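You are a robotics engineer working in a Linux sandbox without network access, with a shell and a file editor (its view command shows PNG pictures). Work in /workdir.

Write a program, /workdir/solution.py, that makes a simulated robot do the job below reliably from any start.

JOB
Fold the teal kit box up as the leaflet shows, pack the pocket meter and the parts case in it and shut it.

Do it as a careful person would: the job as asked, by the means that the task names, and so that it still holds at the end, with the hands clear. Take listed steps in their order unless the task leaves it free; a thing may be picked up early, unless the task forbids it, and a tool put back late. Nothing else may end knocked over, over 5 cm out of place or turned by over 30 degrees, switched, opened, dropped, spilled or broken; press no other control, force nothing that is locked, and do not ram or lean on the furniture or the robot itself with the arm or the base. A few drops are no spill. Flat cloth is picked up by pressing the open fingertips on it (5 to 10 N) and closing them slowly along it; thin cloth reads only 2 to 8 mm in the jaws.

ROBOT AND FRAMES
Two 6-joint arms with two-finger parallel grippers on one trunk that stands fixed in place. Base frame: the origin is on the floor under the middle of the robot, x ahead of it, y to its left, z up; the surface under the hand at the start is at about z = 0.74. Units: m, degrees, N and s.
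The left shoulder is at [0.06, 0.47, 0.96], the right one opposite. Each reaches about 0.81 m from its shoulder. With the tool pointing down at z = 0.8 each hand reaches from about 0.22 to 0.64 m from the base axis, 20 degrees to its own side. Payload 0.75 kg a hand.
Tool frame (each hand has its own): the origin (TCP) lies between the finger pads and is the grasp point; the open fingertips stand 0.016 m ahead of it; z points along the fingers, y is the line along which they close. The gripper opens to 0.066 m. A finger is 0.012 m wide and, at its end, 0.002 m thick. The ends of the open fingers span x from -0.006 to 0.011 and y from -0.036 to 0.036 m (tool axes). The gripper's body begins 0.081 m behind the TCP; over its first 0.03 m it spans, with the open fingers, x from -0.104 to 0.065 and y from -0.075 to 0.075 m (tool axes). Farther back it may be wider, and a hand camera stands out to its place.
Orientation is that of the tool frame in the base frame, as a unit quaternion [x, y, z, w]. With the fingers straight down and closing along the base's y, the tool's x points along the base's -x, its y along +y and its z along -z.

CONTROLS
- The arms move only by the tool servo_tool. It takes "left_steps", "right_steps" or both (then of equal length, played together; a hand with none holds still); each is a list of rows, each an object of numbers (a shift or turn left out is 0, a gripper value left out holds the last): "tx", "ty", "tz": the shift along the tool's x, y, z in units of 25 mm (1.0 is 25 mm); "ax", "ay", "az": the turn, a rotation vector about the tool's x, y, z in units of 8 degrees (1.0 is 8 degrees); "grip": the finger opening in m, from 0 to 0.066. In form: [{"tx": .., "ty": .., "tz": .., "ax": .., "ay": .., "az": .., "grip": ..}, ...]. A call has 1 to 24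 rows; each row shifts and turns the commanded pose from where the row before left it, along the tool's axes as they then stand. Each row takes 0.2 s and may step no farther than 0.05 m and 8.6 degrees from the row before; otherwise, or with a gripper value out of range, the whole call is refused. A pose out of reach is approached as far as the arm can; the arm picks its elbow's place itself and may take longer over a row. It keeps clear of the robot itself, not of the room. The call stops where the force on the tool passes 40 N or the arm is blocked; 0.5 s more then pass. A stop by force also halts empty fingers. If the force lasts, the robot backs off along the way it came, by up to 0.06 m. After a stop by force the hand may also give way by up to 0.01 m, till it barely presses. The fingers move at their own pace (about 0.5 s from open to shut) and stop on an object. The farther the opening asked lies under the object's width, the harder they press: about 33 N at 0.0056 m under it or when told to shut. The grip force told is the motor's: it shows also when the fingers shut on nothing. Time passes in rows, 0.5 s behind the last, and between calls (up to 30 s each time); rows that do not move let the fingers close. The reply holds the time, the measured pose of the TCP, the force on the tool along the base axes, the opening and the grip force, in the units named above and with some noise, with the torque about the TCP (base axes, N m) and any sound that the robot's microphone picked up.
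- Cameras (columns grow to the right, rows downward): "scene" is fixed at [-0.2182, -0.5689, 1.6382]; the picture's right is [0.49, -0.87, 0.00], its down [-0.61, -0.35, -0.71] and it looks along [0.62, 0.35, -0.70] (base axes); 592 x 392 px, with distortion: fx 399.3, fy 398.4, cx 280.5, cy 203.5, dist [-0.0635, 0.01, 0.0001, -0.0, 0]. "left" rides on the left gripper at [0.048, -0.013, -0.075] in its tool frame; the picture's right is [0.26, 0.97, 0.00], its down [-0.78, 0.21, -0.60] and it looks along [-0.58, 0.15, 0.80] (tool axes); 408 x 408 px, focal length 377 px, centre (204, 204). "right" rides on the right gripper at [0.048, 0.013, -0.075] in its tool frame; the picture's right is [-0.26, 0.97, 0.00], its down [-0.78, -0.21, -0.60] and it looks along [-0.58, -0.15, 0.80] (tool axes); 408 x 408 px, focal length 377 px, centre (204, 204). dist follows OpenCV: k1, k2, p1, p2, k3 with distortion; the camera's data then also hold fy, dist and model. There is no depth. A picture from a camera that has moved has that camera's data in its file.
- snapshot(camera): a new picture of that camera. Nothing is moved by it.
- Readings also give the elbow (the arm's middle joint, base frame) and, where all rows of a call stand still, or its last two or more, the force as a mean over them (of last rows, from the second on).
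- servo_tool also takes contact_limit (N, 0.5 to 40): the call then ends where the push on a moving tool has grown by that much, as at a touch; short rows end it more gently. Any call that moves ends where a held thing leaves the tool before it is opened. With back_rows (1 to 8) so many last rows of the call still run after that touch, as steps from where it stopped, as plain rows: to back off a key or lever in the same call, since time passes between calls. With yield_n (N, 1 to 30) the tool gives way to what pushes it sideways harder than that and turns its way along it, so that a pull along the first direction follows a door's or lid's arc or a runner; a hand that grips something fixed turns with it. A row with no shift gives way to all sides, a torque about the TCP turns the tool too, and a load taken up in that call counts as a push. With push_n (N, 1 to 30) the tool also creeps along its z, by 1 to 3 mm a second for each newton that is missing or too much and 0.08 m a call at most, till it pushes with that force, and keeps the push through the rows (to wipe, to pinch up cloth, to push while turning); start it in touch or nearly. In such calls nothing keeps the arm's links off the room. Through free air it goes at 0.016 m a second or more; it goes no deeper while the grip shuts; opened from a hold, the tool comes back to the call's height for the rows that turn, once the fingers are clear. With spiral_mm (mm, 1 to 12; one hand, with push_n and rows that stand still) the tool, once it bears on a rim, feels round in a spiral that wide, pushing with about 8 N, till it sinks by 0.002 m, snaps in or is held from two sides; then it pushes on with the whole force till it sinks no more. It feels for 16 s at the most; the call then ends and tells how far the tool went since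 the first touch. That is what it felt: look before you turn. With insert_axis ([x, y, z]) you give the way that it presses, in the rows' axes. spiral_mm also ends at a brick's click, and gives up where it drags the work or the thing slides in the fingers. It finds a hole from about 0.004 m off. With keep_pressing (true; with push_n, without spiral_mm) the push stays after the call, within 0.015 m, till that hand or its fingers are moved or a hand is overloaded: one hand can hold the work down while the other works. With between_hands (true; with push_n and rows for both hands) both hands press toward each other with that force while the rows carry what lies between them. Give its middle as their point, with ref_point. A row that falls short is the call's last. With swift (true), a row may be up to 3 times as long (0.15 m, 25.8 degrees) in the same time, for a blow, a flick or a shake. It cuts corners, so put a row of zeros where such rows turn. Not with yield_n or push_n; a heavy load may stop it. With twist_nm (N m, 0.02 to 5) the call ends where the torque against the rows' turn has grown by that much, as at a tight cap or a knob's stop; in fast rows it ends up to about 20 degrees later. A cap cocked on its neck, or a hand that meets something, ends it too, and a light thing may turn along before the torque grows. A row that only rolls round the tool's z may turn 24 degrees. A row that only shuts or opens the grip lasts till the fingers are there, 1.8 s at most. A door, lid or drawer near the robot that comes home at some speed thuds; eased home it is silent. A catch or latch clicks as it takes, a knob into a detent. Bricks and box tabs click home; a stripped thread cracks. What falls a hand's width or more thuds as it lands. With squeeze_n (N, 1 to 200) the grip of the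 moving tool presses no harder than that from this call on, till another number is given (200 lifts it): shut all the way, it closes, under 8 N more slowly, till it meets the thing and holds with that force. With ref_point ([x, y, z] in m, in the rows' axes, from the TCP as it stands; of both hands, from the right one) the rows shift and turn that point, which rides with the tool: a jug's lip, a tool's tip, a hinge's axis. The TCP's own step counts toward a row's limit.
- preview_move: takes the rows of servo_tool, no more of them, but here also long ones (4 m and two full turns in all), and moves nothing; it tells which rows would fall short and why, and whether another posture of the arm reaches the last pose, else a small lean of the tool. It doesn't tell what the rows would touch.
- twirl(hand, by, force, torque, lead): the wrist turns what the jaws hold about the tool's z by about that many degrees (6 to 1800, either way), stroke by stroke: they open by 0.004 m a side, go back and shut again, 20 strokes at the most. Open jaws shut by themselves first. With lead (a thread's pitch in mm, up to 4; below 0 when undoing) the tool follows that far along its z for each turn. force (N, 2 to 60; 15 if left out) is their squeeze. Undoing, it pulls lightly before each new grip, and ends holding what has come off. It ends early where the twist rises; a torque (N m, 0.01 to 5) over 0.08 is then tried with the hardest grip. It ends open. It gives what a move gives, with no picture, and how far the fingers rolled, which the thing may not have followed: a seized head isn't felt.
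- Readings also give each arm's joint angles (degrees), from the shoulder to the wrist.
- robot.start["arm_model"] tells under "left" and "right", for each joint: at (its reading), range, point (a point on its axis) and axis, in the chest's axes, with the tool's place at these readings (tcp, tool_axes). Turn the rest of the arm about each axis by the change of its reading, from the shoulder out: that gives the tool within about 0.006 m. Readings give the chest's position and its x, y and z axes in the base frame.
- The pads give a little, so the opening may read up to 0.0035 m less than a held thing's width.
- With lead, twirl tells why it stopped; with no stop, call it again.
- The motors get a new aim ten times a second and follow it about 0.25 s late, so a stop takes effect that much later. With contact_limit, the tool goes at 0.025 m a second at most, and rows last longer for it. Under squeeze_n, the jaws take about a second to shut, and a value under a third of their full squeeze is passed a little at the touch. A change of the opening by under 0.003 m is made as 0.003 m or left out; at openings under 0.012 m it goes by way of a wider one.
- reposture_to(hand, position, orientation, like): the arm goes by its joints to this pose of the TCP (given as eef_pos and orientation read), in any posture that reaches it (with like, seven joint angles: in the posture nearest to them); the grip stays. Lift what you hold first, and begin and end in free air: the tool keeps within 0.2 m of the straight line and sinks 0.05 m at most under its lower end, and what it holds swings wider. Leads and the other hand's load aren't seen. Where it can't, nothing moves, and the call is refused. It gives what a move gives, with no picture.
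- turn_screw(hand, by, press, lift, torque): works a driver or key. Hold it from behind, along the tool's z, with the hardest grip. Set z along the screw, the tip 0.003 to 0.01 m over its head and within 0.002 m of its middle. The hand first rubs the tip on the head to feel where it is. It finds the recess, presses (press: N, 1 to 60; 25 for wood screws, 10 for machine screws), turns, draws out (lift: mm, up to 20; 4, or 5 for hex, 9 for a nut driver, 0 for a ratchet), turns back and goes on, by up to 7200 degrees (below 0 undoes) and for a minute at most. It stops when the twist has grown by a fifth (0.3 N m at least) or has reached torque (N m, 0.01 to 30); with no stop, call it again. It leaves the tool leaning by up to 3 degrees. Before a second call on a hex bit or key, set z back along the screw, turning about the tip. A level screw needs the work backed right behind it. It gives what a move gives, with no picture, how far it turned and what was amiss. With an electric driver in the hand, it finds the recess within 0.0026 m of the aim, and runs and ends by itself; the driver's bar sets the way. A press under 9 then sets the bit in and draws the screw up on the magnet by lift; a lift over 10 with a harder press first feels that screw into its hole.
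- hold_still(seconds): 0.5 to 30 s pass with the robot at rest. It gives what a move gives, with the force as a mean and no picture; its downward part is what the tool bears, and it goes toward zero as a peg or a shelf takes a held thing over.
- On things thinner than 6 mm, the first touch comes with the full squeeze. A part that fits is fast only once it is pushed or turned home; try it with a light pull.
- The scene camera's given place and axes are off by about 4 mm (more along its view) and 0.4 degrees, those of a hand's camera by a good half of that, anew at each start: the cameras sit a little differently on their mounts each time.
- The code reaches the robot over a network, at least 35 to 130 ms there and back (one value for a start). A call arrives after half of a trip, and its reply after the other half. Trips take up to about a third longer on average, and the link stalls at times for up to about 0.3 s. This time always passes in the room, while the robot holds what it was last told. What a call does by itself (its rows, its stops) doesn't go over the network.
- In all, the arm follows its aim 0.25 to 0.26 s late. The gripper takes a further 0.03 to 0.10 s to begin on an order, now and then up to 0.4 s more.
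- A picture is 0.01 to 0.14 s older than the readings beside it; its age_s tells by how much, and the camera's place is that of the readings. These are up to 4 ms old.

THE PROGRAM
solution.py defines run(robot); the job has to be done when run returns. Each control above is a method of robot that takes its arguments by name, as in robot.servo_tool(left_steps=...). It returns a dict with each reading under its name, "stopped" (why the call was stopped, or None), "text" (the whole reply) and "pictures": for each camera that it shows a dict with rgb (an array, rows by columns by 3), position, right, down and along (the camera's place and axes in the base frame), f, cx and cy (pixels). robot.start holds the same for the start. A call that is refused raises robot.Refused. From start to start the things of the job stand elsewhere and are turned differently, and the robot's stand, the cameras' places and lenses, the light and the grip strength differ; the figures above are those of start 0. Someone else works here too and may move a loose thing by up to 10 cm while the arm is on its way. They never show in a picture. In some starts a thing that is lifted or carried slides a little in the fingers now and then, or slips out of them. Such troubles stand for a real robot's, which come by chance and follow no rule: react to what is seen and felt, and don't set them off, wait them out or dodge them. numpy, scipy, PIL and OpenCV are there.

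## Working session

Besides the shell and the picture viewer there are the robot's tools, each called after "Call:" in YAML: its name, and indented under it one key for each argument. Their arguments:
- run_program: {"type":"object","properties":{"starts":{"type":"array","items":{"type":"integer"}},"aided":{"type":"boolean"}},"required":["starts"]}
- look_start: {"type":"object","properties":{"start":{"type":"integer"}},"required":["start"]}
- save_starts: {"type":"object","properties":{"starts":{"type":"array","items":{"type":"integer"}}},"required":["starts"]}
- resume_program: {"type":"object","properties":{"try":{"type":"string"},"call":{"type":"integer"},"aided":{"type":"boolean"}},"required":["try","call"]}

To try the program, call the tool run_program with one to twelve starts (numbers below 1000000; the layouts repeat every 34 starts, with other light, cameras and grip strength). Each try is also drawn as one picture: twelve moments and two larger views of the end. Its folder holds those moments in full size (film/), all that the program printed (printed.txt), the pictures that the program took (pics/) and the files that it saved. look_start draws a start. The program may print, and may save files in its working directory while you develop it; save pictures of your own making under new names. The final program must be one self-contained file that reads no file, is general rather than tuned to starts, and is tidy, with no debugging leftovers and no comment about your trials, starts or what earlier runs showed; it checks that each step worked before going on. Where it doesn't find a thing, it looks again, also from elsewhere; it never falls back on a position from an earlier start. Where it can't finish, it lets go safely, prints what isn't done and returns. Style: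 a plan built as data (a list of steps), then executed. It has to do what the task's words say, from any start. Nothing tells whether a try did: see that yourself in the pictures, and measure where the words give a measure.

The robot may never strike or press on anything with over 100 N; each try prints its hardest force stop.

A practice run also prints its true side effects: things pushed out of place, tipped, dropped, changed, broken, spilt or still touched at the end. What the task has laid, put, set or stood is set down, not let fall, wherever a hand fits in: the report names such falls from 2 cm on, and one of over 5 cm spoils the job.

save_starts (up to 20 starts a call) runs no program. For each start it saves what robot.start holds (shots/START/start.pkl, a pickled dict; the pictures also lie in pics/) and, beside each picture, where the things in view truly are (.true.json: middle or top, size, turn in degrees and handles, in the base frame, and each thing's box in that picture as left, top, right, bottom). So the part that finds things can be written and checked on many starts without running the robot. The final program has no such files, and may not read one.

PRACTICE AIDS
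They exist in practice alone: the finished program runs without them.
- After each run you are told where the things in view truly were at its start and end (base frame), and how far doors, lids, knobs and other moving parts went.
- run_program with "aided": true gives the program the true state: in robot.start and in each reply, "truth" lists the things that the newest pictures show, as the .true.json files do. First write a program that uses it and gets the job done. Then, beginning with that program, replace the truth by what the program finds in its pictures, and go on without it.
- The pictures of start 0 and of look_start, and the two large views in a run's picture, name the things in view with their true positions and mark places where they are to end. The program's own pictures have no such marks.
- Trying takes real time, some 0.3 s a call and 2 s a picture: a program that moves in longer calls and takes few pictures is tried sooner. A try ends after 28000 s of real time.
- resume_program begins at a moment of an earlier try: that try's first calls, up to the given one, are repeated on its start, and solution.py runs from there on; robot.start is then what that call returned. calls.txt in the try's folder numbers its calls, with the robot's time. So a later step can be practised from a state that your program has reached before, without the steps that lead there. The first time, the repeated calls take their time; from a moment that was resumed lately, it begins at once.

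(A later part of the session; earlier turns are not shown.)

```bash
cd /workdir; cat src/f_bot.py src/g_look.py
```

```text
# ---------------------------------------------------------------- moving
# The joints are soft: each command leads its joint by the sag, the friction and the wanted force.

SAG = np.array([0, -1.5, -0.95, -9.6, -4.3, -46])           # degrees per kg m
STIFFNESS = np.array([2.0, 4.3, 4.3, 0.4, 0.65, 0.15])      # N m per degree
FRICTION = np.array([0.18, 0.53, 0.55, 0.17, 0.31, 0.24])   # degrees
FRICTION_PER_LOAD = np.array([0, 0.5, 0, 0.3, 0, 0])
JOINT_STEP = np.array([3, 3, 4, 6, 5, 7])                   # degrees per row in free air
JOINT_LOW = np.array([-100, -70, 32, -160, 18, -168])
JOINT_HIGH = np.array([100, 68, 168, 160, 120, 168])
OPEN = 0.066
NO_FORCE = np.zeros(3)

# One row of a path: the fingers' ends, the tool's axes, the opening, a force and where in the tool it acts.
Way = namedtuple('Way', 'tip axes grip force at', defaults=(NO_FORCE, np.zeros(3)))


def between(start, end, step=0.02):
    """Ways along a straight line, the start left out."""
    swivel = turn_of(start.axes.T @ end.axes)
    count = int(max(1, np.ceil(np.linalg.norm(end.tip - start.tip) / step - 1e-6), np.ceil(np.linalg.norm(swivel) / 5 - 1e-6)))
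    return [end._replace(tip=start.tip + (end.tip - start.tip) * t, axes=start.axes @ turn(swivel * t))
            for t in np.arange(1, count + 1) / count]


def through(ways, step=0.02):
    return [ways[0]] + [way for start, end in zip(ways, ways[1:]) for way in between(start, end, step)]


def shifted(way, shift, **changes):
    return way._replace(tip=way.tip + shift, **changes)


def either_way_round(ways):
    """The same path with the fingers as given and swapped."""
    return [ways, [way._replace(axes=way.axes * (-1, -1, 1), at=way.at * (-1, -1, 1)) for way in ways]]


def on_corner(way):
    """The way that has the lowest corner of the fingers' ends where their middle was."""
    return shifted(way, way.axes[:, 0] * 0.005 * np.clip(way.axes[2, 0] * 8, -1, 1))


def gap_to_leaflet(balls):
    """Distance from the space behind the blank where the leaflet leans."""
    x, y, z, radius = balls.T
    return (np.maximum(0.535 + 0.33 * (z - TABLE) - x, abs(y) - 0.25) - radius).min()


def strain(qs):
    """A cost for postures that are stretched or have a straight or much rolled wrist."""
    return max(0, 55 - qs[:, 2].min()) / 2e3 + max(0, 35 - qs[:, 4].min()) / 2e3 + abs(qs[:, 5]).max() / 4e4


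class Arm:
    """One arm's readings, calibration and last commands."""

    def __init__(self, hand, reply):
        self.hand, self.error = hand, np.zeros(len(ERROR_SIGMA))
        self.q, self.width = read_joints(reply, hand), reply[hand + '_gripper_width']
        self.goal, self.grip = self.q, OPEN
        self.commanded = forward(hand, self.q)[:2]      # the pose that the next row starts from
        self.relaxed = None                 # command without the lead for friction
        self.bias = np.zeros((2, 6))        # further lead that was learnt for rising and falling joints
        self.hold, self.pressing = None, 0
        self.load = None                    # spheres in the tool frame that cover what is carried

    @property
    def tip(self):
        return true_tool(self.hand, self.q, self.error)[0]

    @property
    def way(self):
        return Way(*true_tool(self.hand, self.goal, self.error), self.grip)

    def hull(self, q=None, width=None):
        q = self.q if q is None else q
        balls = hull(self.hand, q + self.error[:6], self.width if width is None else width)
        if self.load is None:
            return balls
        tip, axes = true_tool(self.hand, q, self.error)
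        return np.r_[balls, np.c_[tip + self.load[:, :3] @ axes.T, self.load[:, 3]]]

    def joints(self, way):
        q = inverse(self.hand, way.tip - way.axes @ TIP - self.error[6:9], way.axes)
        if q is None:
            raise Trouble(f'a place is out of the {self.hand} arm\'s reach')
        return q - self.error[:6]

    def commands(self, qs, ways):
        """Poses to command so that the joints pass through qs with the ways' forces; and who moved last."""
        poses, reached, heading, travel = [], self.q, np.zeros(6), np.zeros(6)
        for q, way in zip(qs, ways):
            change = q - reached
            now = np.sign(change) * (abs(change) > 0.04) * (self.hold is None)
            travel = np.where(now * heading < 0, 0, travel) + abs(change * now)
            heading, reached = now, np.where(now != 0, q, reached)
            tcp, axes, joint_axes, points = forward(self.hand, q)
            sag = SAG * gravity(self.hand, q)
            load = sag + np.cross(joint_axes, tcp + axes @ (TIP + way.at) - points) @ way.force / STIFFNESS
            friction = heading * (FRICTION + FRICTION_PER_LOAD * np.maximum(abs(load), abs(sag)))
            bias = np.select([heading > 0, heading < 0], self.bias, self.bias.mean(0))
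            poses.append(forward(self.hand, q + load + friction + bias)[:2])
        self.relaxed = forward(self.hand, q + load + self.bias.mean(0))[:2]
        return poses, heading * (travel > 0.5)


class Mover:
    """Both arms, with what they must keep clear of."""

    def __init__(self, robot):
        self.robot = robot
        self.arms = {hand: Arm(hand, robot.start) for hand in HANDS}
        self.card = Card(np.r_[0.42, 0.02, 0, np.zeros(len(NAMES))])
        self.unsure = set(HANDS)            # hands whose last command is only estimated
        self.clicks = self.presses = 0      # heard and made since the front was rolled

    def read(self, reply):
        for hand, arm in self.arms.items():
            arm.q, arm.width = read_joints(reply, hand), reply[hand + '_gripper_width']
        self.clicks += sum(line.count('click') for line in reply['text'].split('\n') if line.startswith('heard'))

    def wait(self, seconds):
        self.read(self.robot.hold_still(seconds=seconds))

    def resync(self, hand):
        """Give the arm a command that is known, where it stands."""
        arm = self.arms[hand]
        tcp, axes = forward(hand, arm.q + SAG * gravity(hand, arm.q))[:2]
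        self.read(self.robot.reposture_to(hand=hand, position=tcp.tolist(),
                                          orientation=Rotation.from_matrix(axes).as_quat().tolist()))
        arm.commanded, arm.goal = (tcp, axes), arm.q

    def send(self, poses, grips, options):
        """Play commanded poses as rows, in as few calls as can be."""
        done, total = 0, len(next(iter(poses.values())))
        while done < total:
            rows, sources = {hand: [] for hand in poses}, []
            while done < total:
                moves = {hand: (poses[hand][done][0] - self.arms[hand].commanded[0],
                                turn_of(self.arms[hand].commanded[1].T @ poses[hand][done][1])) for hand in poses}
                parts = int(np.ceil(max(max(np.linalg.norm(shift) / 0.048, np.linalg.norm(swivel) / 8.4, 1e-3)
                                        for shift, swivel in moves.values())))
                if sources and len(sources) + parts > 24:
                    break
                for hand, (shift, swivel) in moves.items():
                    for part in range(parts):
                        axes = self.arms[hand].commanded[1] @ turn(swivel * part / parts)
                        values = np.r_[shift @ axes / 0.025, swivel / 8] / parts
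                        rows[hand].append(dict(zip(('tx', 'ty', 'tz', 'ax', 'ay', 'az'), values.tolist()),
                                               grip=float(np.clip(grips[hand][done], 0, OPEN))))
                    self.arms[hand].commanded = poses[hand][done]
                sources += [done] * parts
                done += 1
            reply = self.robot.servo_tool(**{hand + '_steps': steps for hand, steps in rows.items()}, **options)
            self.read(reply)
            if reply['stopped']:
                row = re.search(r'row (\d+)', reply['text'])
                for hand in poses:
                    arm = self.arms[hand]
                    arm.commanded = forward(hand, arm.q + SAG * gravity(hand, arm.q))[:2]
                self.unsure.update(poses)
                if 'left the tool' not in reply['stopped'] or not row:
                    raise Trouble('the move was stopped: ' + reply['stopped'])
                done = min(sources[int(row.group(1)) - 1] + 1, total - 1)

    def play(self, paths, joints=None, learn=False, **options):
        """Move one or both hands along equally long paths."""
        joints = joints or {hand: [self.arms[hand].joints(way) for way in ways] for hand, ways in paths.items()}
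        count = len(next(iter(paths.values())))
        poses, headings, grips = {}, {}, {}
        for hand, arm in self.arms.items():
            if hand in paths:
                poses[hand], headings[hand] = arm.commands(joints[hand], paths[hand])
                grips[hand] = [way.grip for way in paths[hand]]
                arm.goal, arm.grip = joints[hand][-1], grips[hand][-1]
            elif arm.relaxed is not None and not options:
                poses[hand], grips[hand], arm.relaxed = [arm.relaxed] * count, [arm.grip] * count, None
        self.send(poses, grips, options)
        for hand, heading in headings.items() if learn else ():
            arm = self.arms[hand]
            arm.bias += 0.6 * np.clip(arm.goal - arm.q, -1, 1) * np.array([heading > 0, heading < 0])

    def run(self, hand, ways, share=0.0, **options):
        """Move one hand along ways; the hand that holds the card leans against a share of their force."""
        ways = either_way_round(ways)[int(ways[0].axes[:, 1] @ self.arms[hand].way.axes[:, 1] < 0)]
        paths, holder = {hand: ways}, self.arms[OTHER[hand]]
        if share and holder.hold:
            paths[holder.hand] = [holder.way._replace(force=-share * way.force * (1, 1, 0) - UP * holder.pressing) for way in ways]
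        self.play(paths, **options)

    def move(self, hand, way, step=0.02, **options):
        self.run(hand, between(self.arms[hand].way, way, step), **options)

    def sink(self, hand, way):
        """Go down to a way, but stop at anything that is met."""
        self.move(hand, shifted(self.arms[hand].way, UP * -0.008))
        self.move(hand, way, 0.01, learn=True, contact_limit=16)

    def clearance(self, hand, qs, widths, card=False):
        """Least distance from the other arm, the stand, the leaflet, the joints' limits and, if asked, the card."""
        arm, other = self.arms[hand], self.arms[OTHER[hand]].hull()
        points = self.card.points(EDGE_PANEL[::3], EDGE_POINT[::3])
        raised = np.c_[points, np.full(len(points), 0.012)]
        least = np.inf
        for q, width in zip(qs, np.broadcast_to(widths, len(qs))):
            balls = arm.hull(q, width)
            least = min(least, gap(balls, other) - 0.008, gap_to_stand(balls) - 0.004, (gap_to_leaflet(balls) + 0.02) / 2,
                        np.minimum(q - JOINT_LOW, JOINT_HIGH - q).min() / 1000)
            if card:
                least = min(least, gap(balls, raised), (balls[:, 2] - balls[:, 3]).min() - TABLE - 0.025)
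        return least

    def choose(self, hand, options, card=False, cost=strain, thin=2, jump=100, first=0.0):
        """The path with the most room; of roomy ones the cheapest, with a bonus for coming first."""
        scored = []
        for rank, ways in enumerate(options):
            try:
                qs = np.array([self.arms[hand].joints(way) for way in ways])
            except Trouble:
                continue
            if len(qs) == 1 or abs(np.diff(qs, axis=0)).max() < jump:
                checked = [*range(0, len(qs) - 1, max(1, thin)), -1]
                room = self.clearance(hand, qs[checked], [ways[k].grip for k in checked], card)
                scored.append((min(room, 0.015) - cost(qs) - first * rank, room, ways))
        if not scored or max(room for _, room, _ in scored) < -0.02:
            raise Trouble(f'the {hand} hand has no room for a move')
        return max(scored, key=lambda entry: entry[0])[2]

    def route(self, hand, goal):
        """Joint angles through free air to a way, and their clearance beyond that of the two ends."""
        arm = self.arms[hand]
        ends = [arm.q, arm.joints(goal)]
        needed = min(0, self.clearance(hand, ends, [arm.width, goal.grip], True))
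        best = -np.inf, None
        for back, aside, up in ((0, 0, 0), (0, 0, 4), (5, 0, 3), (0, 0, 10), (1, 6, 4), (6, 0, 9), (2, 12, 6), (1, 6, 16), (4, 20, 10)):
            detour = np.array([-back, aside * SIDE[hand], up]) / 100
            try:
                stops = [arm.joints(shifted(way, detour)) for way in (arm.way, goal) if up]
            except Trouble:
                continue
            stops = [ends[0], *stops, ends[1]]
            qs = [q for a, b in zip(stops, stops[1:])
                  for q in np.linspace(a, b, int(max(abs(b - a) / JOINT_STEP)) + 2)[1:]]
            room = self.clearance(hand, qs, goal.grip, True) - needed
            if room > best[0] + 0.002:
                best = room, qs
            if room > -0.001:
                break
        return best

    def fly(self, hand, goal):
        """Go through free air; the other hand makes room if it holds nothing."""
        arm = self.arms[hand]
        self.release(hand)
        if hand in self.unsure:
            self.resync(hand)
            self.unsure.discard(hand)
        room, qs = self.route(hand, goal)
        if room < -0.004 and not self.arms[OTHER[hand]].hold and not np.array_equal(goal.tip, HOME[hand].tip):
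            self.home(OTHER[hand])
            room, qs = self.route(hand, goal)
        if room < -0.025:
            raise Trouble(f'the {hand} hand has no free way')
        self.play({hand: [goal] * len(qs)}, {hand: qs}, learn=True)

    def home(self, hand):
        if np.linalg.norm(self.arms[hand].tip - HOME[hand].tip) > 0.02:
            self.fly(hand, HOME[hand])

    def rise(self, hand, height=0.07):
        way = self.arms[hand].way
        self.run(hand, between(way, shifted(way, UP * 0.01), 0.005) + between(shifted(way, UP * 0.01), shifted(way, UP * height)))

    def approach(self, hand, ways, offset):
        """Come to the start of a path from a point beside it, with the fingers the better way round for all of it."""
        start = self.choose(hand, either_way_round(ways))[0]._replace(force=NO_FORCE)
        self.fly(hand, shifted(start, offset))
        self.move(hand, start, 0.012, learn=True)

    def press_on(self, hand, way, force):
        """Set the lowest corner of the fingers' ends on a point and bear down."""
        way = on_corner(way)
        self.fly(hand, shifted(way, UP * 0.07))
        self.sink(hand, shifted(way, UP * 0.008))
        self.run(hand, [shifted(way, UP * z / 1000, force=-UP * force * share)
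                        for z, share in ((5, 0), (2, 0), (0, 0), (-0.7, 0.3), (-1.4, 0.6), (-2, 0.9))])
        if abs(self.arms[hand].tip[2] - way.tip[2]) > 0.008:
            raise Trouble(f'the {hand} hand has missed its place on the card')

    def release(self, hand):
        arm = self.arms[hand]
        if arm.hold:
            arm.hold = None
            self.rise(hand, 0.08)

    def withdraw(self):
        """After a stop: let go of the card, set down what is carried and draw both hands up."""
        for hand, arm in sorted(self.arms.items(), key=lambda pair: pair[1].hold is not None):
            arm.goal, arm.hold, arm.relaxed = arm.q, None, None
            if arm.tip[2] > TABLE + 0.16:
                continue
            try:
                way = arm.way._replace(grip=min(OPEN, arm.width + 0.015))
                back = shifted(way, -way.axes[:, 2] * 0.03)
                self.run(hand, [way] * 3 + through([way, back, shifted(back, UP * max(0.02, TABLE + 0.11 - back.tip[2]))], 0.01))
            except Trouble as trouble:
                print(f'the {hand} hand could not draw back: {trouble}')


HOME = {hand: Way(np.array([0.33, 0.33 * SIDE[hand], 0.92]), tool(-40 * SIDE[hand], 10), OPEN) for hand in HANDS}


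# ---------------------------------------------------------------- looking

# A hand camera's view: the point of the box frame, the heading and slant of the line of sight, and its length.
View = namedtuple('View', 'hand target heading slant distance')
CALIBRATION_VIEWS = [View('left', (0, 90, 0), -90, 10, 0.32), View('left', (-50, 90, 0), -130, 35, 0.25),
                     View('left', (50, 80, 0), -30, 35, 0.25), View('left', (0, 110, 0), -90, 45, 0.26),
                     View('left', (0, 60, 0), 120, 15, 0.28), View('left', (40, 100, 0), -60, 15, 0.23),
                     View('right', (0, -150, 0), 90, 10, 0.34), View('right', (-50, -130, 0), 130, 35, 0.25),
                     View('right', (60, -130, 0), 30, 35, 0.25), View('right', (0, -120, 0), 90, 45, 0.28),
                     View('right', (0, -240, 0), -120, 15, 0.28), View('right', (40, -250, 0), 60, 20, 0.24)]


class Worker(Mover):
    """The arms together with what their cameras have seen."""

    def __init__(self, robot):
        super().__init__(robot)
        self.items = {}                 # name: x, y and yaw
        self.calibrated = False
        self.seen = set()               # the looks taken since anything was last touched
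        self.mounts = {hand: Picture(robot.start['pictures'][hand], hand, arm.q).mount for hand, arm in self.arms.items()}

    def snapshot(self, hand=None):
        """A picture of a hand's camera at rest, or of the scene camera."""
        data = self.robot.snapshot(camera=hand or 'scene')['pictures'][hand or 'scene']
        if hand is None:
            return Picture(data)
        eye, axes = camera_of(data)
        axes = axes @ self.mounts[hand].axes.T
        picture = Picture(data, hand, inverse(hand, eye - axes @ (self.mounts[hand].eye + TIP), axes))
        picture.camera = picture.placed(self.arms[hand].error)
        return picture

    def view(self, hand, target, heading, slant, distance, unlike=()):
        """A picture of a point along a line of sight, from the nearest posture or one unlike earlier ones."""
        arm, mount = self.arms[hand], self.mounts[hand]
        sight = rot_z(heading) @ rot_y(-slant) @ -UP
        in_tool = aim(mount.axes @ (0, -0.05, 1), np.array([0, 1.0, 0]))
        options = []
        for spin in range(0, 360, 20):
            axes = aim(sight, rot_z(heading)[:, 1]) @ rot_z(spin) @ in_tool.T
            options.append([Way(target - sight * distance - axes @ mount.eye, axes, OPEN)])

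        def cost(qs):
            if len(unlike):
                return -min(np.linalg.norm(qs[0] - q) for q in unlike) / 2e4
            return max(abs(qs[0] - arm.q) / JOINT_STEP) / 3e3 + strain(qs)

        self.fly(hand, self.choose(hand, options, True, cost)[0])
        return self.snapshot(hand)

    def card_view(self, view, unlike=()):
        target = self.card.at(*view.target)
        if not self.calibrated:
            target[0] = np.clip(target[0], 0.33, 0.5)
        return self.view(view.hand, target, self.card.yaw + view.heading, view.slant, view.distance, unlike)

    def find_card(self, pictures, shapes=({},), yaw_span=30):
        """Search for the card's silhouette in any of some shapes (angles of creases); tell how well it fits."""
        card, _ = max((search_card(self.card.bent(angles), pictures, 0.24, yaw_span, 0.016) for angles in shapes),
                      key=lambda entry: entry[1])
        self.card, share = search_card(card, pictures, 0.02, 6, 0.004)
        return share

    def survey(self):
        """Find the flat blank and calibrate both hands on it."""
        for hand in HANDS:
            self.home(hand)
        pictures = [self.snapshot()]
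        if self.find_card(pictures, yaw_span=60) < 0.6:
            for hand in HANDS:
                pictures.append(self.view(hand, np.array([0.42, 0.08 * SIDE[hand], TABLE]), -60 * SIDE[hand], 20, 0.42))
                self.home(hand)
            self.find_card(pictures, yaw_span=60)
        views, shifts = [], {hand: [] for hand in HANDS}
        for view in CALIBRATION_VIEWS:
            self.home(OTHER[view.hand])
            try:
                picture = self.card_view(view, [picture.q for picture, _ in views if picture.hand == view.hand])
            except Trouble:
                continue
            shifts[view.hand].append(picture.mount_shift(self.arms[view.hand].width))
            matches = register(picture, self.card)
            if matches:
                views.append((picture, matches))
        while all(sum(picture.hand == hand for picture, _ in views) >= 4 for hand in HANDS):
            card, errors, misfits = calibrate(views, self.card, {hand: np.median(shifts[hand], axis=0) for hand in HANDS})
            if misfits.max() < 1:
                if all(max(abs(error[:9] / ERROR_SIGMA[:9])) < 4.5 for error in errors.values()):
                    self.card, self.calibrated = card, True
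                    for hand, arm in self.arms.items():
                        arm.error = errors[hand]
                return
            del views[misfits.argmax()]

    def look(self, view, scans=()):
        """Update the card's state from a view; where it is not made out, search for it and look from elsewhere."""
        if not self.arms[OTHER[view.hand]].hold:
            self.home(OTHER[view.hand])
        best = Sighting(self.card, 0)
        shapes = [{}] + (scans[0][::len(scans[0]) // 8 + 1] if scans else [])
        for heading, slant, farther in ((0, 0, 0), (30, 5, 0.03), (-30, 5, 0.03), (0, -15, 0.06)):
            try:
                picture = self.card_view(view._replace(heading=view.heading + heading, slant=view.slant + slant,
                                                       distance=view.distance + farther))
            except Trouble:
                continue
            for search in (False, True):
                if search:
                    self.find_card([picture, self.snapshot()], shapes)
                best = max(best, track(picture, self.arms[view.hand].error, self.card, scans), key=lambda s: s.share)
                if best.share > 0.62:
                    self.card = best.card
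                if best.share > 0.79:
                    return
        if best.share < 0.62:
            raise Trouble('the box cannot be made out')

    def look_for(self, name):
        """Find an item: where it was last, where the scene camera shows its colour, then all over the bench."""
        def places():
            if name in self.items:
                yield self.items[name][:2]
            for pose, _ in item_blobs(self.snapshot(), name)[:2]:
                yield pose[:2]
            usual = 1 if name == 'pocket meter' else -1
            yield from (np.array([x, y * usual]) for y in (0.35, 0.12, 0.55, -0.12, -0.35) for x in (0.34, 0.52))

        for place in places():
            for distance in (0.3, 0.26):
                hand = 'left' if place[1] > 0 else 'right'
                try:
                    self.home(OTHER[hand])
                    reach = place - shoulder(hand)[:2]
                    picture = self.view(hand, np.r_[place, TABLE], np.degrees(np.arctan2(reach[1], reach[0])),
                                        np.interp(np.linalg.norm(reach), [0.35, 0.6], [5, 25]), distance)
                except Trouble:
                    break
                pose, blobs = fit_item(picture, name), item_blobs(picture, name)
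                if pose is not None:
                    self.items[name] = pose
                    return
                if not blobs:
                    break
                place = blobs[0][0][:2]
        raise Trouble(f'the {name} is nowhere to be seen')
```

```bash
cd /workdir; cat src/h_fold.py
```

```text
# ---------------------------------------------------------------- handling the card

Hold = namedtuple('Hold', 'hand spot heading tilt grip force')      # a hand that pins the card down
Grasp = namedtuple('Grasp', 'panel point along')                    # in the coordinates of the flat blank
OUTER, INNER = 1, -1
WALL, WALL_TOP, LID = 49.2, 6.7, 163.1                              # heights of the panels
FLAP_GRASP = Grasp('flap', (0, -313.7), (0, 1))


class Section:
    """An upright plane across a crease of the base: millimetres outward from it and up from the table."""

    def __init__(self, card, crease, outward):
        self.origin, self.outward = card.at(*crease), card.axes @ (*outward, 0)

    def vector(self, v):
        return self.outward * v[0] + UP * v[1]

    def at(self, point):
        return self.origin + self.vector(point) / 1000

    def way(self, point, lean, opening, force=(0, 0), finger=OUTER):
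        """A tool that leans to point inward, with its outer or its inner fingertip on a point."""
        across, half = self.vector(polar(-lean)), finger * opening / 2000
        return Way(self.at(point) - across * half, aim(self.vector(polar(-lean - 90)), across), opening / 1000,
                   self.vector(force), np.array([0, half, 0]))


def chain(*links):
    """The end of links (length, angle) that start at a crease."""
    return (0, HALF_CARD) + sum(length * polar(angle) for length, angle in links)


def pinned(bot, hold):
    """Whether the card is held as asked; any other hold is given up."""
    for hand, arm in bot.arms.items():
        if arm.hold and (arm.hold != hold or np.linalg.norm(arm.tip - bot.card.at(*hold.spot)) > 0.02):
            bot.release(hand)
    return hold is None or bot.arms[hold.hand].hold == hold


def pin(bot, hold):
    """Have one hand pin the card down."""
    bot.home(OTHER[hold.hand])
    way = Way(bot.card.at(*hold.spot), tool(bot.card.yaw + hold.heading, hold.tilt), hold.grip)
    bot.press_on(hold.hand, bot.choose(hold.hand, either_way_round([way]), first=0.003)[0], hold.force)
    bot.arms[hold.hand].hold, bot.arms[hold.hand].pressing = hold, hold.force


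def sweep(card, pose, step):
    """The card on its straight way to another x, y and yaw."""
    change = np.subtract(pose, card.state[:3])
    count = int((np.hypot(*change[:2]) + abs(change[2]) * 0.004) / step) + 2
    return [card.placed(card.state[:3] + change * t) for t in np.linspace(0, 1, count)]


def drag(bot, pose):
    """Slide the blank over the mat under the fingertips of both hands."""
    cards, paths, force = sweep(bot.card, pose, 0.006), {}, 6
    front = (110, 165, 60) if bot.card[ear_name(FAR, FRONT)] < 45 else (110, 165) if bot.card['front wall'] < 20 else (35,)
    back = (-200, -260, -165) if bot.card['back wall'] + bot.card['lid'] < 12 else (-35,)
    pinned(bot, None)
    bot.home('right')
    for hand, spots in (('left', front), ('right', back)):
        options = [[Way(card.at(x, y, 3), tool(card.yaw - heading * SIDE[hand], tilt), OPEN) for card in cards]
                   for y in spots for x in ((0, 42, -42) if abs(y) > 50 else (0,))
                   for heading, tilt in ((60, 15), (90, 15), (40, 25), (75, 30))]
        ways = bot.choose(hand, options, thin=len(cards) // 3, first=0.0003)
        bot.press_on(hand, ways[0], force)
        onward = unit(ways[-1].tip - ways[0].tip + 1e-9)
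        ways.append(shifted(ways[-1], onward * 0.005))          # the fingers slip a little
        paths[hand] = [shifted(on_corner(way), UP * -0.001, force=(0.4 * onward - UP) * force) for way in ways]
    bot.play({hand: ways[1:] for hand, ways in paths.items()})
    bot.card = cards[-1]
    for hand in HANDS:
        bot.rise(hand, 0.08)


def prise(bot, hand, section, length, push, angle):
    """Catch a flat panel's cut edge with one fingertip and lever it up, so that it no longer lies flat."""
    def way(point, force=(0, 0)):
        return section.way(point, 9, 50, force)

    lever = [way(chain((length, a), (HALF_CARD, a - 90)) - (0, 3), polar(a + 90) * min(1, a / 14) * 130 / length - polar(a) * push)
             for a in np.linspace(0, angle, 15)]
    bot.approach(hand, [way((length + 7, 5))] + lever, UP * 0.035)
    bot.run(hand, [way((length + 7, z), (0, -2)) for z in (2, 0, -2, -3)], 0.6)
    floor = (bot.arms[hand].tip - way((length + 7, 0)).tip)[2] * 1000
    bot.run(hand, [way((length + out, floor - 0.5), (-force, -1.5))
                   for out, force in ((7, 0), (5, 0.5), (3, 1), (1, 2), (-1, 3), (-2, 4), (-2, 5))], 0.6)
    caught = bot.arms[hand].tip - way((length, 0)).tip
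    bot.run(hand, [shifted(w, caught) for w in lever], 0.6)
    top = length * polar(angle)
    bot.run(hand, through([way(top + (6, 0)), way((length + 10, top[1]))], 0.03), 0.6)


def prise_side(bot, side):
    prise(bot, 'left', Section(bot.card, (side * 86.5, 50), (side, 0)), 48.9, 5.5, 40)


def prise_front(bot):
    prise(bot, 'left', Section(bot.card, (0, 86.5), (0, 1)), 102.6, 3.5, 45)


def prise_lid(bot):
    prise(bot, 'right', Section(bot.card, (0, -86.5), (0, -1)), 252.6, 2.5, 45)


def overbend(card, name, usual):
    """How far to bend a crease so that it springs back to upright: farther if it has fallen short before."""
    return usual + (np.clip(88 - card[name], 0, 10) if card[name] > 65 else 0)


def raise_side(bot, side):
    """Sweep a side wall well past upright with one finger and keep it there until the crease has set."""
    name, section = side_name(side), Section(bot.card, (side * 86.5, 50), (side, 0))
    start, top = max(15, bot.card[name] - 5), overbend(bot.card, name, 140 - 2 * side)

    def way(angle, share=1.0, out=0):
        edge = chain((48.9, angle), (HALF_CARD, angle - 90))
        point = edge + 12 * polar(-97) if angle < 83 else edge - 11 * polar(angle)
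        force = np.interp(angle, [10, 30, 125, 150], [2, 3, 3, 10]) * polar(90 + max(angle, 80 + angle / 9))
        return section.way((point[0] + out, max(point[1], 3)), 7, np.interp(angle, [50, 120, 150], [50, 22, 4]), force * share)

    forth = [way(angle) for angle in np.linspace(start, top, int((top - start) / 6) + 2)]
    bot.approach('left', [way(start - 12, 0, 8)] + forth, UP * 0.05)
    bot.run('left', forth, 0.45)
    bot.wait(30)
    bot.run('left', [way(*key) for key in zip(np.linspace(top - 12, 74, 7), (0.6, 0.3, 0, 0, 0, 0, 0))], 0.45)
    bot.card = bot.card.bent({name: 87})
    bot.rise('left', 0.05)


def pinching(card, grasp, force=0.0):
    """The way of shut fingers that have a panel between them and push it the way that it folds."""
    panel = [NAMES.index(grasp.panel)]
    normal = card.turns[panel[0], :, 2]
    return Way(card.points(panel, [grasp.point])[0], aim(card.vectors(panel, [grasp.along])[0], -normal), 0.0, normal * force)


def folding(card, grasp, stations, force=0.0):
    """Ways that carry a pinched panel through stations (angles of creases), and the card at their end."""
    ways = []
    for angles in stations:
        end = card.bent(angles)
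        distance = np.linalg.norm(pinching(end, grasp).tip - pinching(card, grasp).tip)
        count = int(max(abs(end.state - card.state).max() / 7, distance / 0.018)) + 1
        ways += [pinching(Card(state), grasp, force) for state in np.linspace(card.state, end.state, count + 1)[1:]]
        card = end
    return ways, card


def bend(bot, hand, grasp, stations, dwell, back, force=0.0, entry=None):
    """Pinch a panel, fold it through stations, wait for the crease to set, ease back and let go."""
    start = pinching(bot.card, grasp)
    forth, card = folding(bot.card, grasp, stations, force)
    ease, card = folding(card, grasp, [back])
    if entry:
        bot.approach(hand, entry + forth, UP * 0.04)
        bot.run(hand, through(entry, 0.008))
    else:
        bot.approach(hand, [start._replace(grip=0.05)] + forth, start.axes[:, 2] * -0.06)
    bot.run(hand, [start] * 4)
    if not 0.0005 < bot.arms[hand].width < 0.006:
        raise Trouble(f'the fingers have missed the {grasp.panel}')
    bot.run(hand, forth)
    bot.wait(dwell)
    away = [shifted(ease[-1], ease[-1].axes[:, 2] * -d / 1000, grip=0.03) for d in (0, 0, 0, 10, 25, 40, 55)]
    bot.card = card
    bot.run(hand, ease + away)


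def fold_ear(bot, hand, side, end):
    name = ear_name(side, end)
    grasp = Grasp(name, (side * 110, end * 121.3), (-side, 0))
    bend(bot, hand, grasp, [{name: overbend(bot.card, name, 152)}], 10, {name: 95}, 1.5)


def fold_wing(bot, side):
    name = wing_name(side)
    grasp = Grasp(name, (side * 112, -261.7), polar(90 + side * 20))
    bend(bot, 'right', grasp, [{name: overbend(bot.card, name, 152)}], 15, {name: 95})


def fold_flap(bot):
    stations = [{'back wall': 5, 'lid': 0, 'flap': 106}, {'flap': overbend(bot.card, 'flap', 138)}]
    bend(bot, 'right', FLAP_GRASP, stations, 10, {'back wall': 30, 'flap': 85})
    bot.card = bot.card.bent({'back wall': 8, 'lid': 12, 'flap': 82})


def edge_height(card, name, y):
    return (card.points([NAMES.index(name)], [(0, y)])[0, 2] - TABLE) * 1000 - HALF_CARD


def raise_lid(bot):
    """Break in the lid's creases, so that it stands off the table; a low lid is scooped up with one finger."""
    entry = None
    if edge_height(bot.card, 'flap', -339) < 60:
        section = Section(bot.card, (0, -86.5), (0, -1))
        entry = [section.way(chain((reach, angle)) + (0, 0.5), lean, 40) for reach, angle, lean in (
            (266, 0, 45), (240, 0, 45), (240, 3, 48), (238, 7, 52), (235, 12, 57), (231, 17, 62), (227, 22, 65))]
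        bot.card = bot.card.bent({'back wall': 22, 'lid': 0, 'flap': 0})
    bend(bot, 'right', FLAP_GRASP, [{'back wall': 91, 'lid': 0, 'flap': 0}], 10, {'back wall': 53}, entry=entry)
    bot.card = bot.card.bent({'back wall': 28, 'lid': 15})


def rolling_ways(section, card):
    """The inner finger lifts the front by its inner wall and rolls that over, while the outer one backs the wall."""
    def way(point, lean, opening, force=(0, 0)):
        return section.way(point, lean, opening, force, INNER)

    def behind(wall, roll, reach):
        return chain((WALL, wall), (WALL_TOP, wall + roll / 2), (reach, wall + roll), (2.5, wall + roll - 90))

    ways, rolled = [], min(90, card['wall top'] + card['inner wall'])
    if card['front wall'] < 25:
        ways += [way(point, 45, 0) for point in ((118.5, 3), (111.5, 2.5), (104.5, 2.5), (97.5, 2.5), (93.5, 5))]
    for wall in np.arange(10 if ways else min(70, card['front wall'] // 5 * 5 - 15), 91, 5):
        point = behind(wall, max(wall / 4.5, rolled), np.interp(wall, [10, 90], [36, 32]))
        ways.append(way(point, 45, np.clip((point[1] - 20) * 0.9, 0, 49), polar(wall + 90) * 2))
    for roll in np.arange(25, 141, 5):
        point, force = behind(90, roll, np.interp(roll, [20, 90, 95, 140], [32, 28, 28, 40])), polar(180 + roll)
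        across = (HALF_CARD, np.interp(roll, [95, 140], [22, 24])) - point
        if roll > 90:
            ways.append(way(point, np.degrees(np.arctan2(-across[1], across[0])), np.linalg.norm(across) - 2, force * 4 - (4, 0)))
        elif roll > rolled:
            ways.append(way(point, 45, 49, force * 4.5))
    ways += [way((HALF_CARD - w, z), 0, w, (0, -1)) for w, z in ((41, 22), (41, 17), (40, 12), (38, 8), (36, 5), (34, 4.5))]
    return ways


def astride(section, middle, z, opening, down=0.0):
    """The way of upright fingers on both sides of the front."""
    return section.way((middle, z), 0, 0, (0, -down))._replace(grip=opening / 1000)


def roll_front(bot):
    """Stand the front wall up, roll the inner wall down over the ears and close the two walls together."""
    section = Section(bot.card, (0, 86.5), (0, 1))
    ways = rolling_ways(section, bot.card)
    bot.approach('left', ways, UP * 0.04 + section.outward * 0.01)
    bot.clicks = bot.presses = 0
    bot.run('left', ways[1:], 0.4)
    bot.card = bot.card.bent({'front wall': 90, 'wall top': 80, 'inner wall': 98})
    bot.run('left', [astride(section, HALF_CARD - span / 2, 4.5, opening) for span, opening in (
        (30, 27), (26, 21), (22, 15), (18, 10), (14, 5), (10, 1), (10, 1), (10, 1))], 0.4)
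    if bot.arms['left'].width > 0.0125:
        raise Trouble('the inner wall has not gone down over the ears')
    seat_front(bot, section)


def seat_front(bot, section):
    """From astride the front, pinch it lightly and push the tabs down to their slots."""
    bot.run('left', [astride(section, -3.5, 7.5, 20)] * 2)
    try:
        bot.run('left', [astride(section, -3.5, 7.5 - k, 0, 2 * k) for k in [0] * 8 + [1, 2, 3, 4, 4]], squeeze_n=5)
    finally:
        bot.run('left', [astride(section, -3.5, 4.5, 30)] * 3, squeeze_n=200)
    bot.rise('left', 0.075)


def lock_front(bot):
    """Press on the wall top, so that the tabs click into their slots; after a press in vain they are seated anew."""
    def way(z, force=0):
        return Way(bot.card.at(0, 81, z), aim(-UP, bot.card.x), 0.05, -UP * force)

    bot.home('right')
    if bot.presses:
        section = Section(bot.card, (0, 86.5), (0, 1))
        bot.approach('left', [astride(section, -8, 7.5, 44)], UP * 0.07)
        seat_front(bot, section)
    bot.approach('left', [way(57)], UP * 0.03)
    bot.run('left', [way(53 - force / 6, force) for force in (4, 4, 8, 8, 12, 12, 16, 16, 20, 20)])
    bot.card = bot.card.bent({'front wall': 90, 'wall top': 90, 'inner wall': 90})
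    bot.presses += 1
    bot.rise('left')


def shut_lid(bot):
    """Lift the lid from behind and press it home, while the left fingers guide the flap in behind the front."""
    card, section = bot.card, Section(bot.card, (0, -86.5), (0, -1))

    def way(wall, lid, reach, force, off=2):
        slope = wall + lid
        point = chain((WALL, wall), (reach, slope), (off + 5 * abs(polar(slope - 45)[0]), slope - 90))
        return Way(section.at(point), tool(card.yaw + 85, 45), 0.0, section.vector(polar(slope + 90)) * force)

    def stroke(keys):
        return [way(*key) for start, end in zip(keys, keys[1:]) for key in np.linspace(start, end, 7)[1:]]

    # back wall, lid, where the fingers are on the lid, their force
    keys = np.array([(36, 22, 152, 1), (58, 33, 150, 1), (75, 30, 100, 1.5), (90, 25, 50, 3), (90, 43, 55, 4), (90, 56, 66, 3)])
    slope = card['back wall'] + card['lid']
    first = (card['back wall'], card['lid'], np.interp(slope, keys[:, :2].sum(1), keys[:, 2]), 0)
    lift = stroke([first, *keys[keys[:, :2].sum(1) > min(slope + 8, 145)]])
    tuck = stroke([keys[-1], (90, 70, 88, 3), (90, 82, 100, 3.5)])
    under = way(*first, 35)
    outside = shifted(under, section.outward * 0.04)
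    pin(bot, Hold('left', (0, 83, 53), -90, 30, 0, 14))
    bot.approach('right', [outside] + lift + tuck, section.outward * 0.02 + UP * 0.1)
    bot.run('right', through([outside, under, way(*first, 12)], 0.012) + lift, 0.3)
    bot.card = card.bent({'back wall': 50, 'lid': 44})
    holder, bot.arms['left'].hold = bot.arms['left'].way, None

    def guide(*places):
        bot.run('left', through([on_corner(holder._replace(tip=card.at(0, y, z))) for y, z in places], 0.01))

    guide((83, 56), (83, 60), (76, 60), (75, 56))
    bot.run('right', tuck)
    guide((78, 58), (90, 75), (120, 105))
    bot.run('right', stroke([(90, 82, 100, 3.5), (90, 90, 120, 6)]))
    bot.wait(10)
    bot.card = card.bent({'back wall': 90, 'lid': 90, 'flap': 90, wing_name(FAR): 90, wing_name(NEAR): 90})
    bot.rise('right', 0.1)
```

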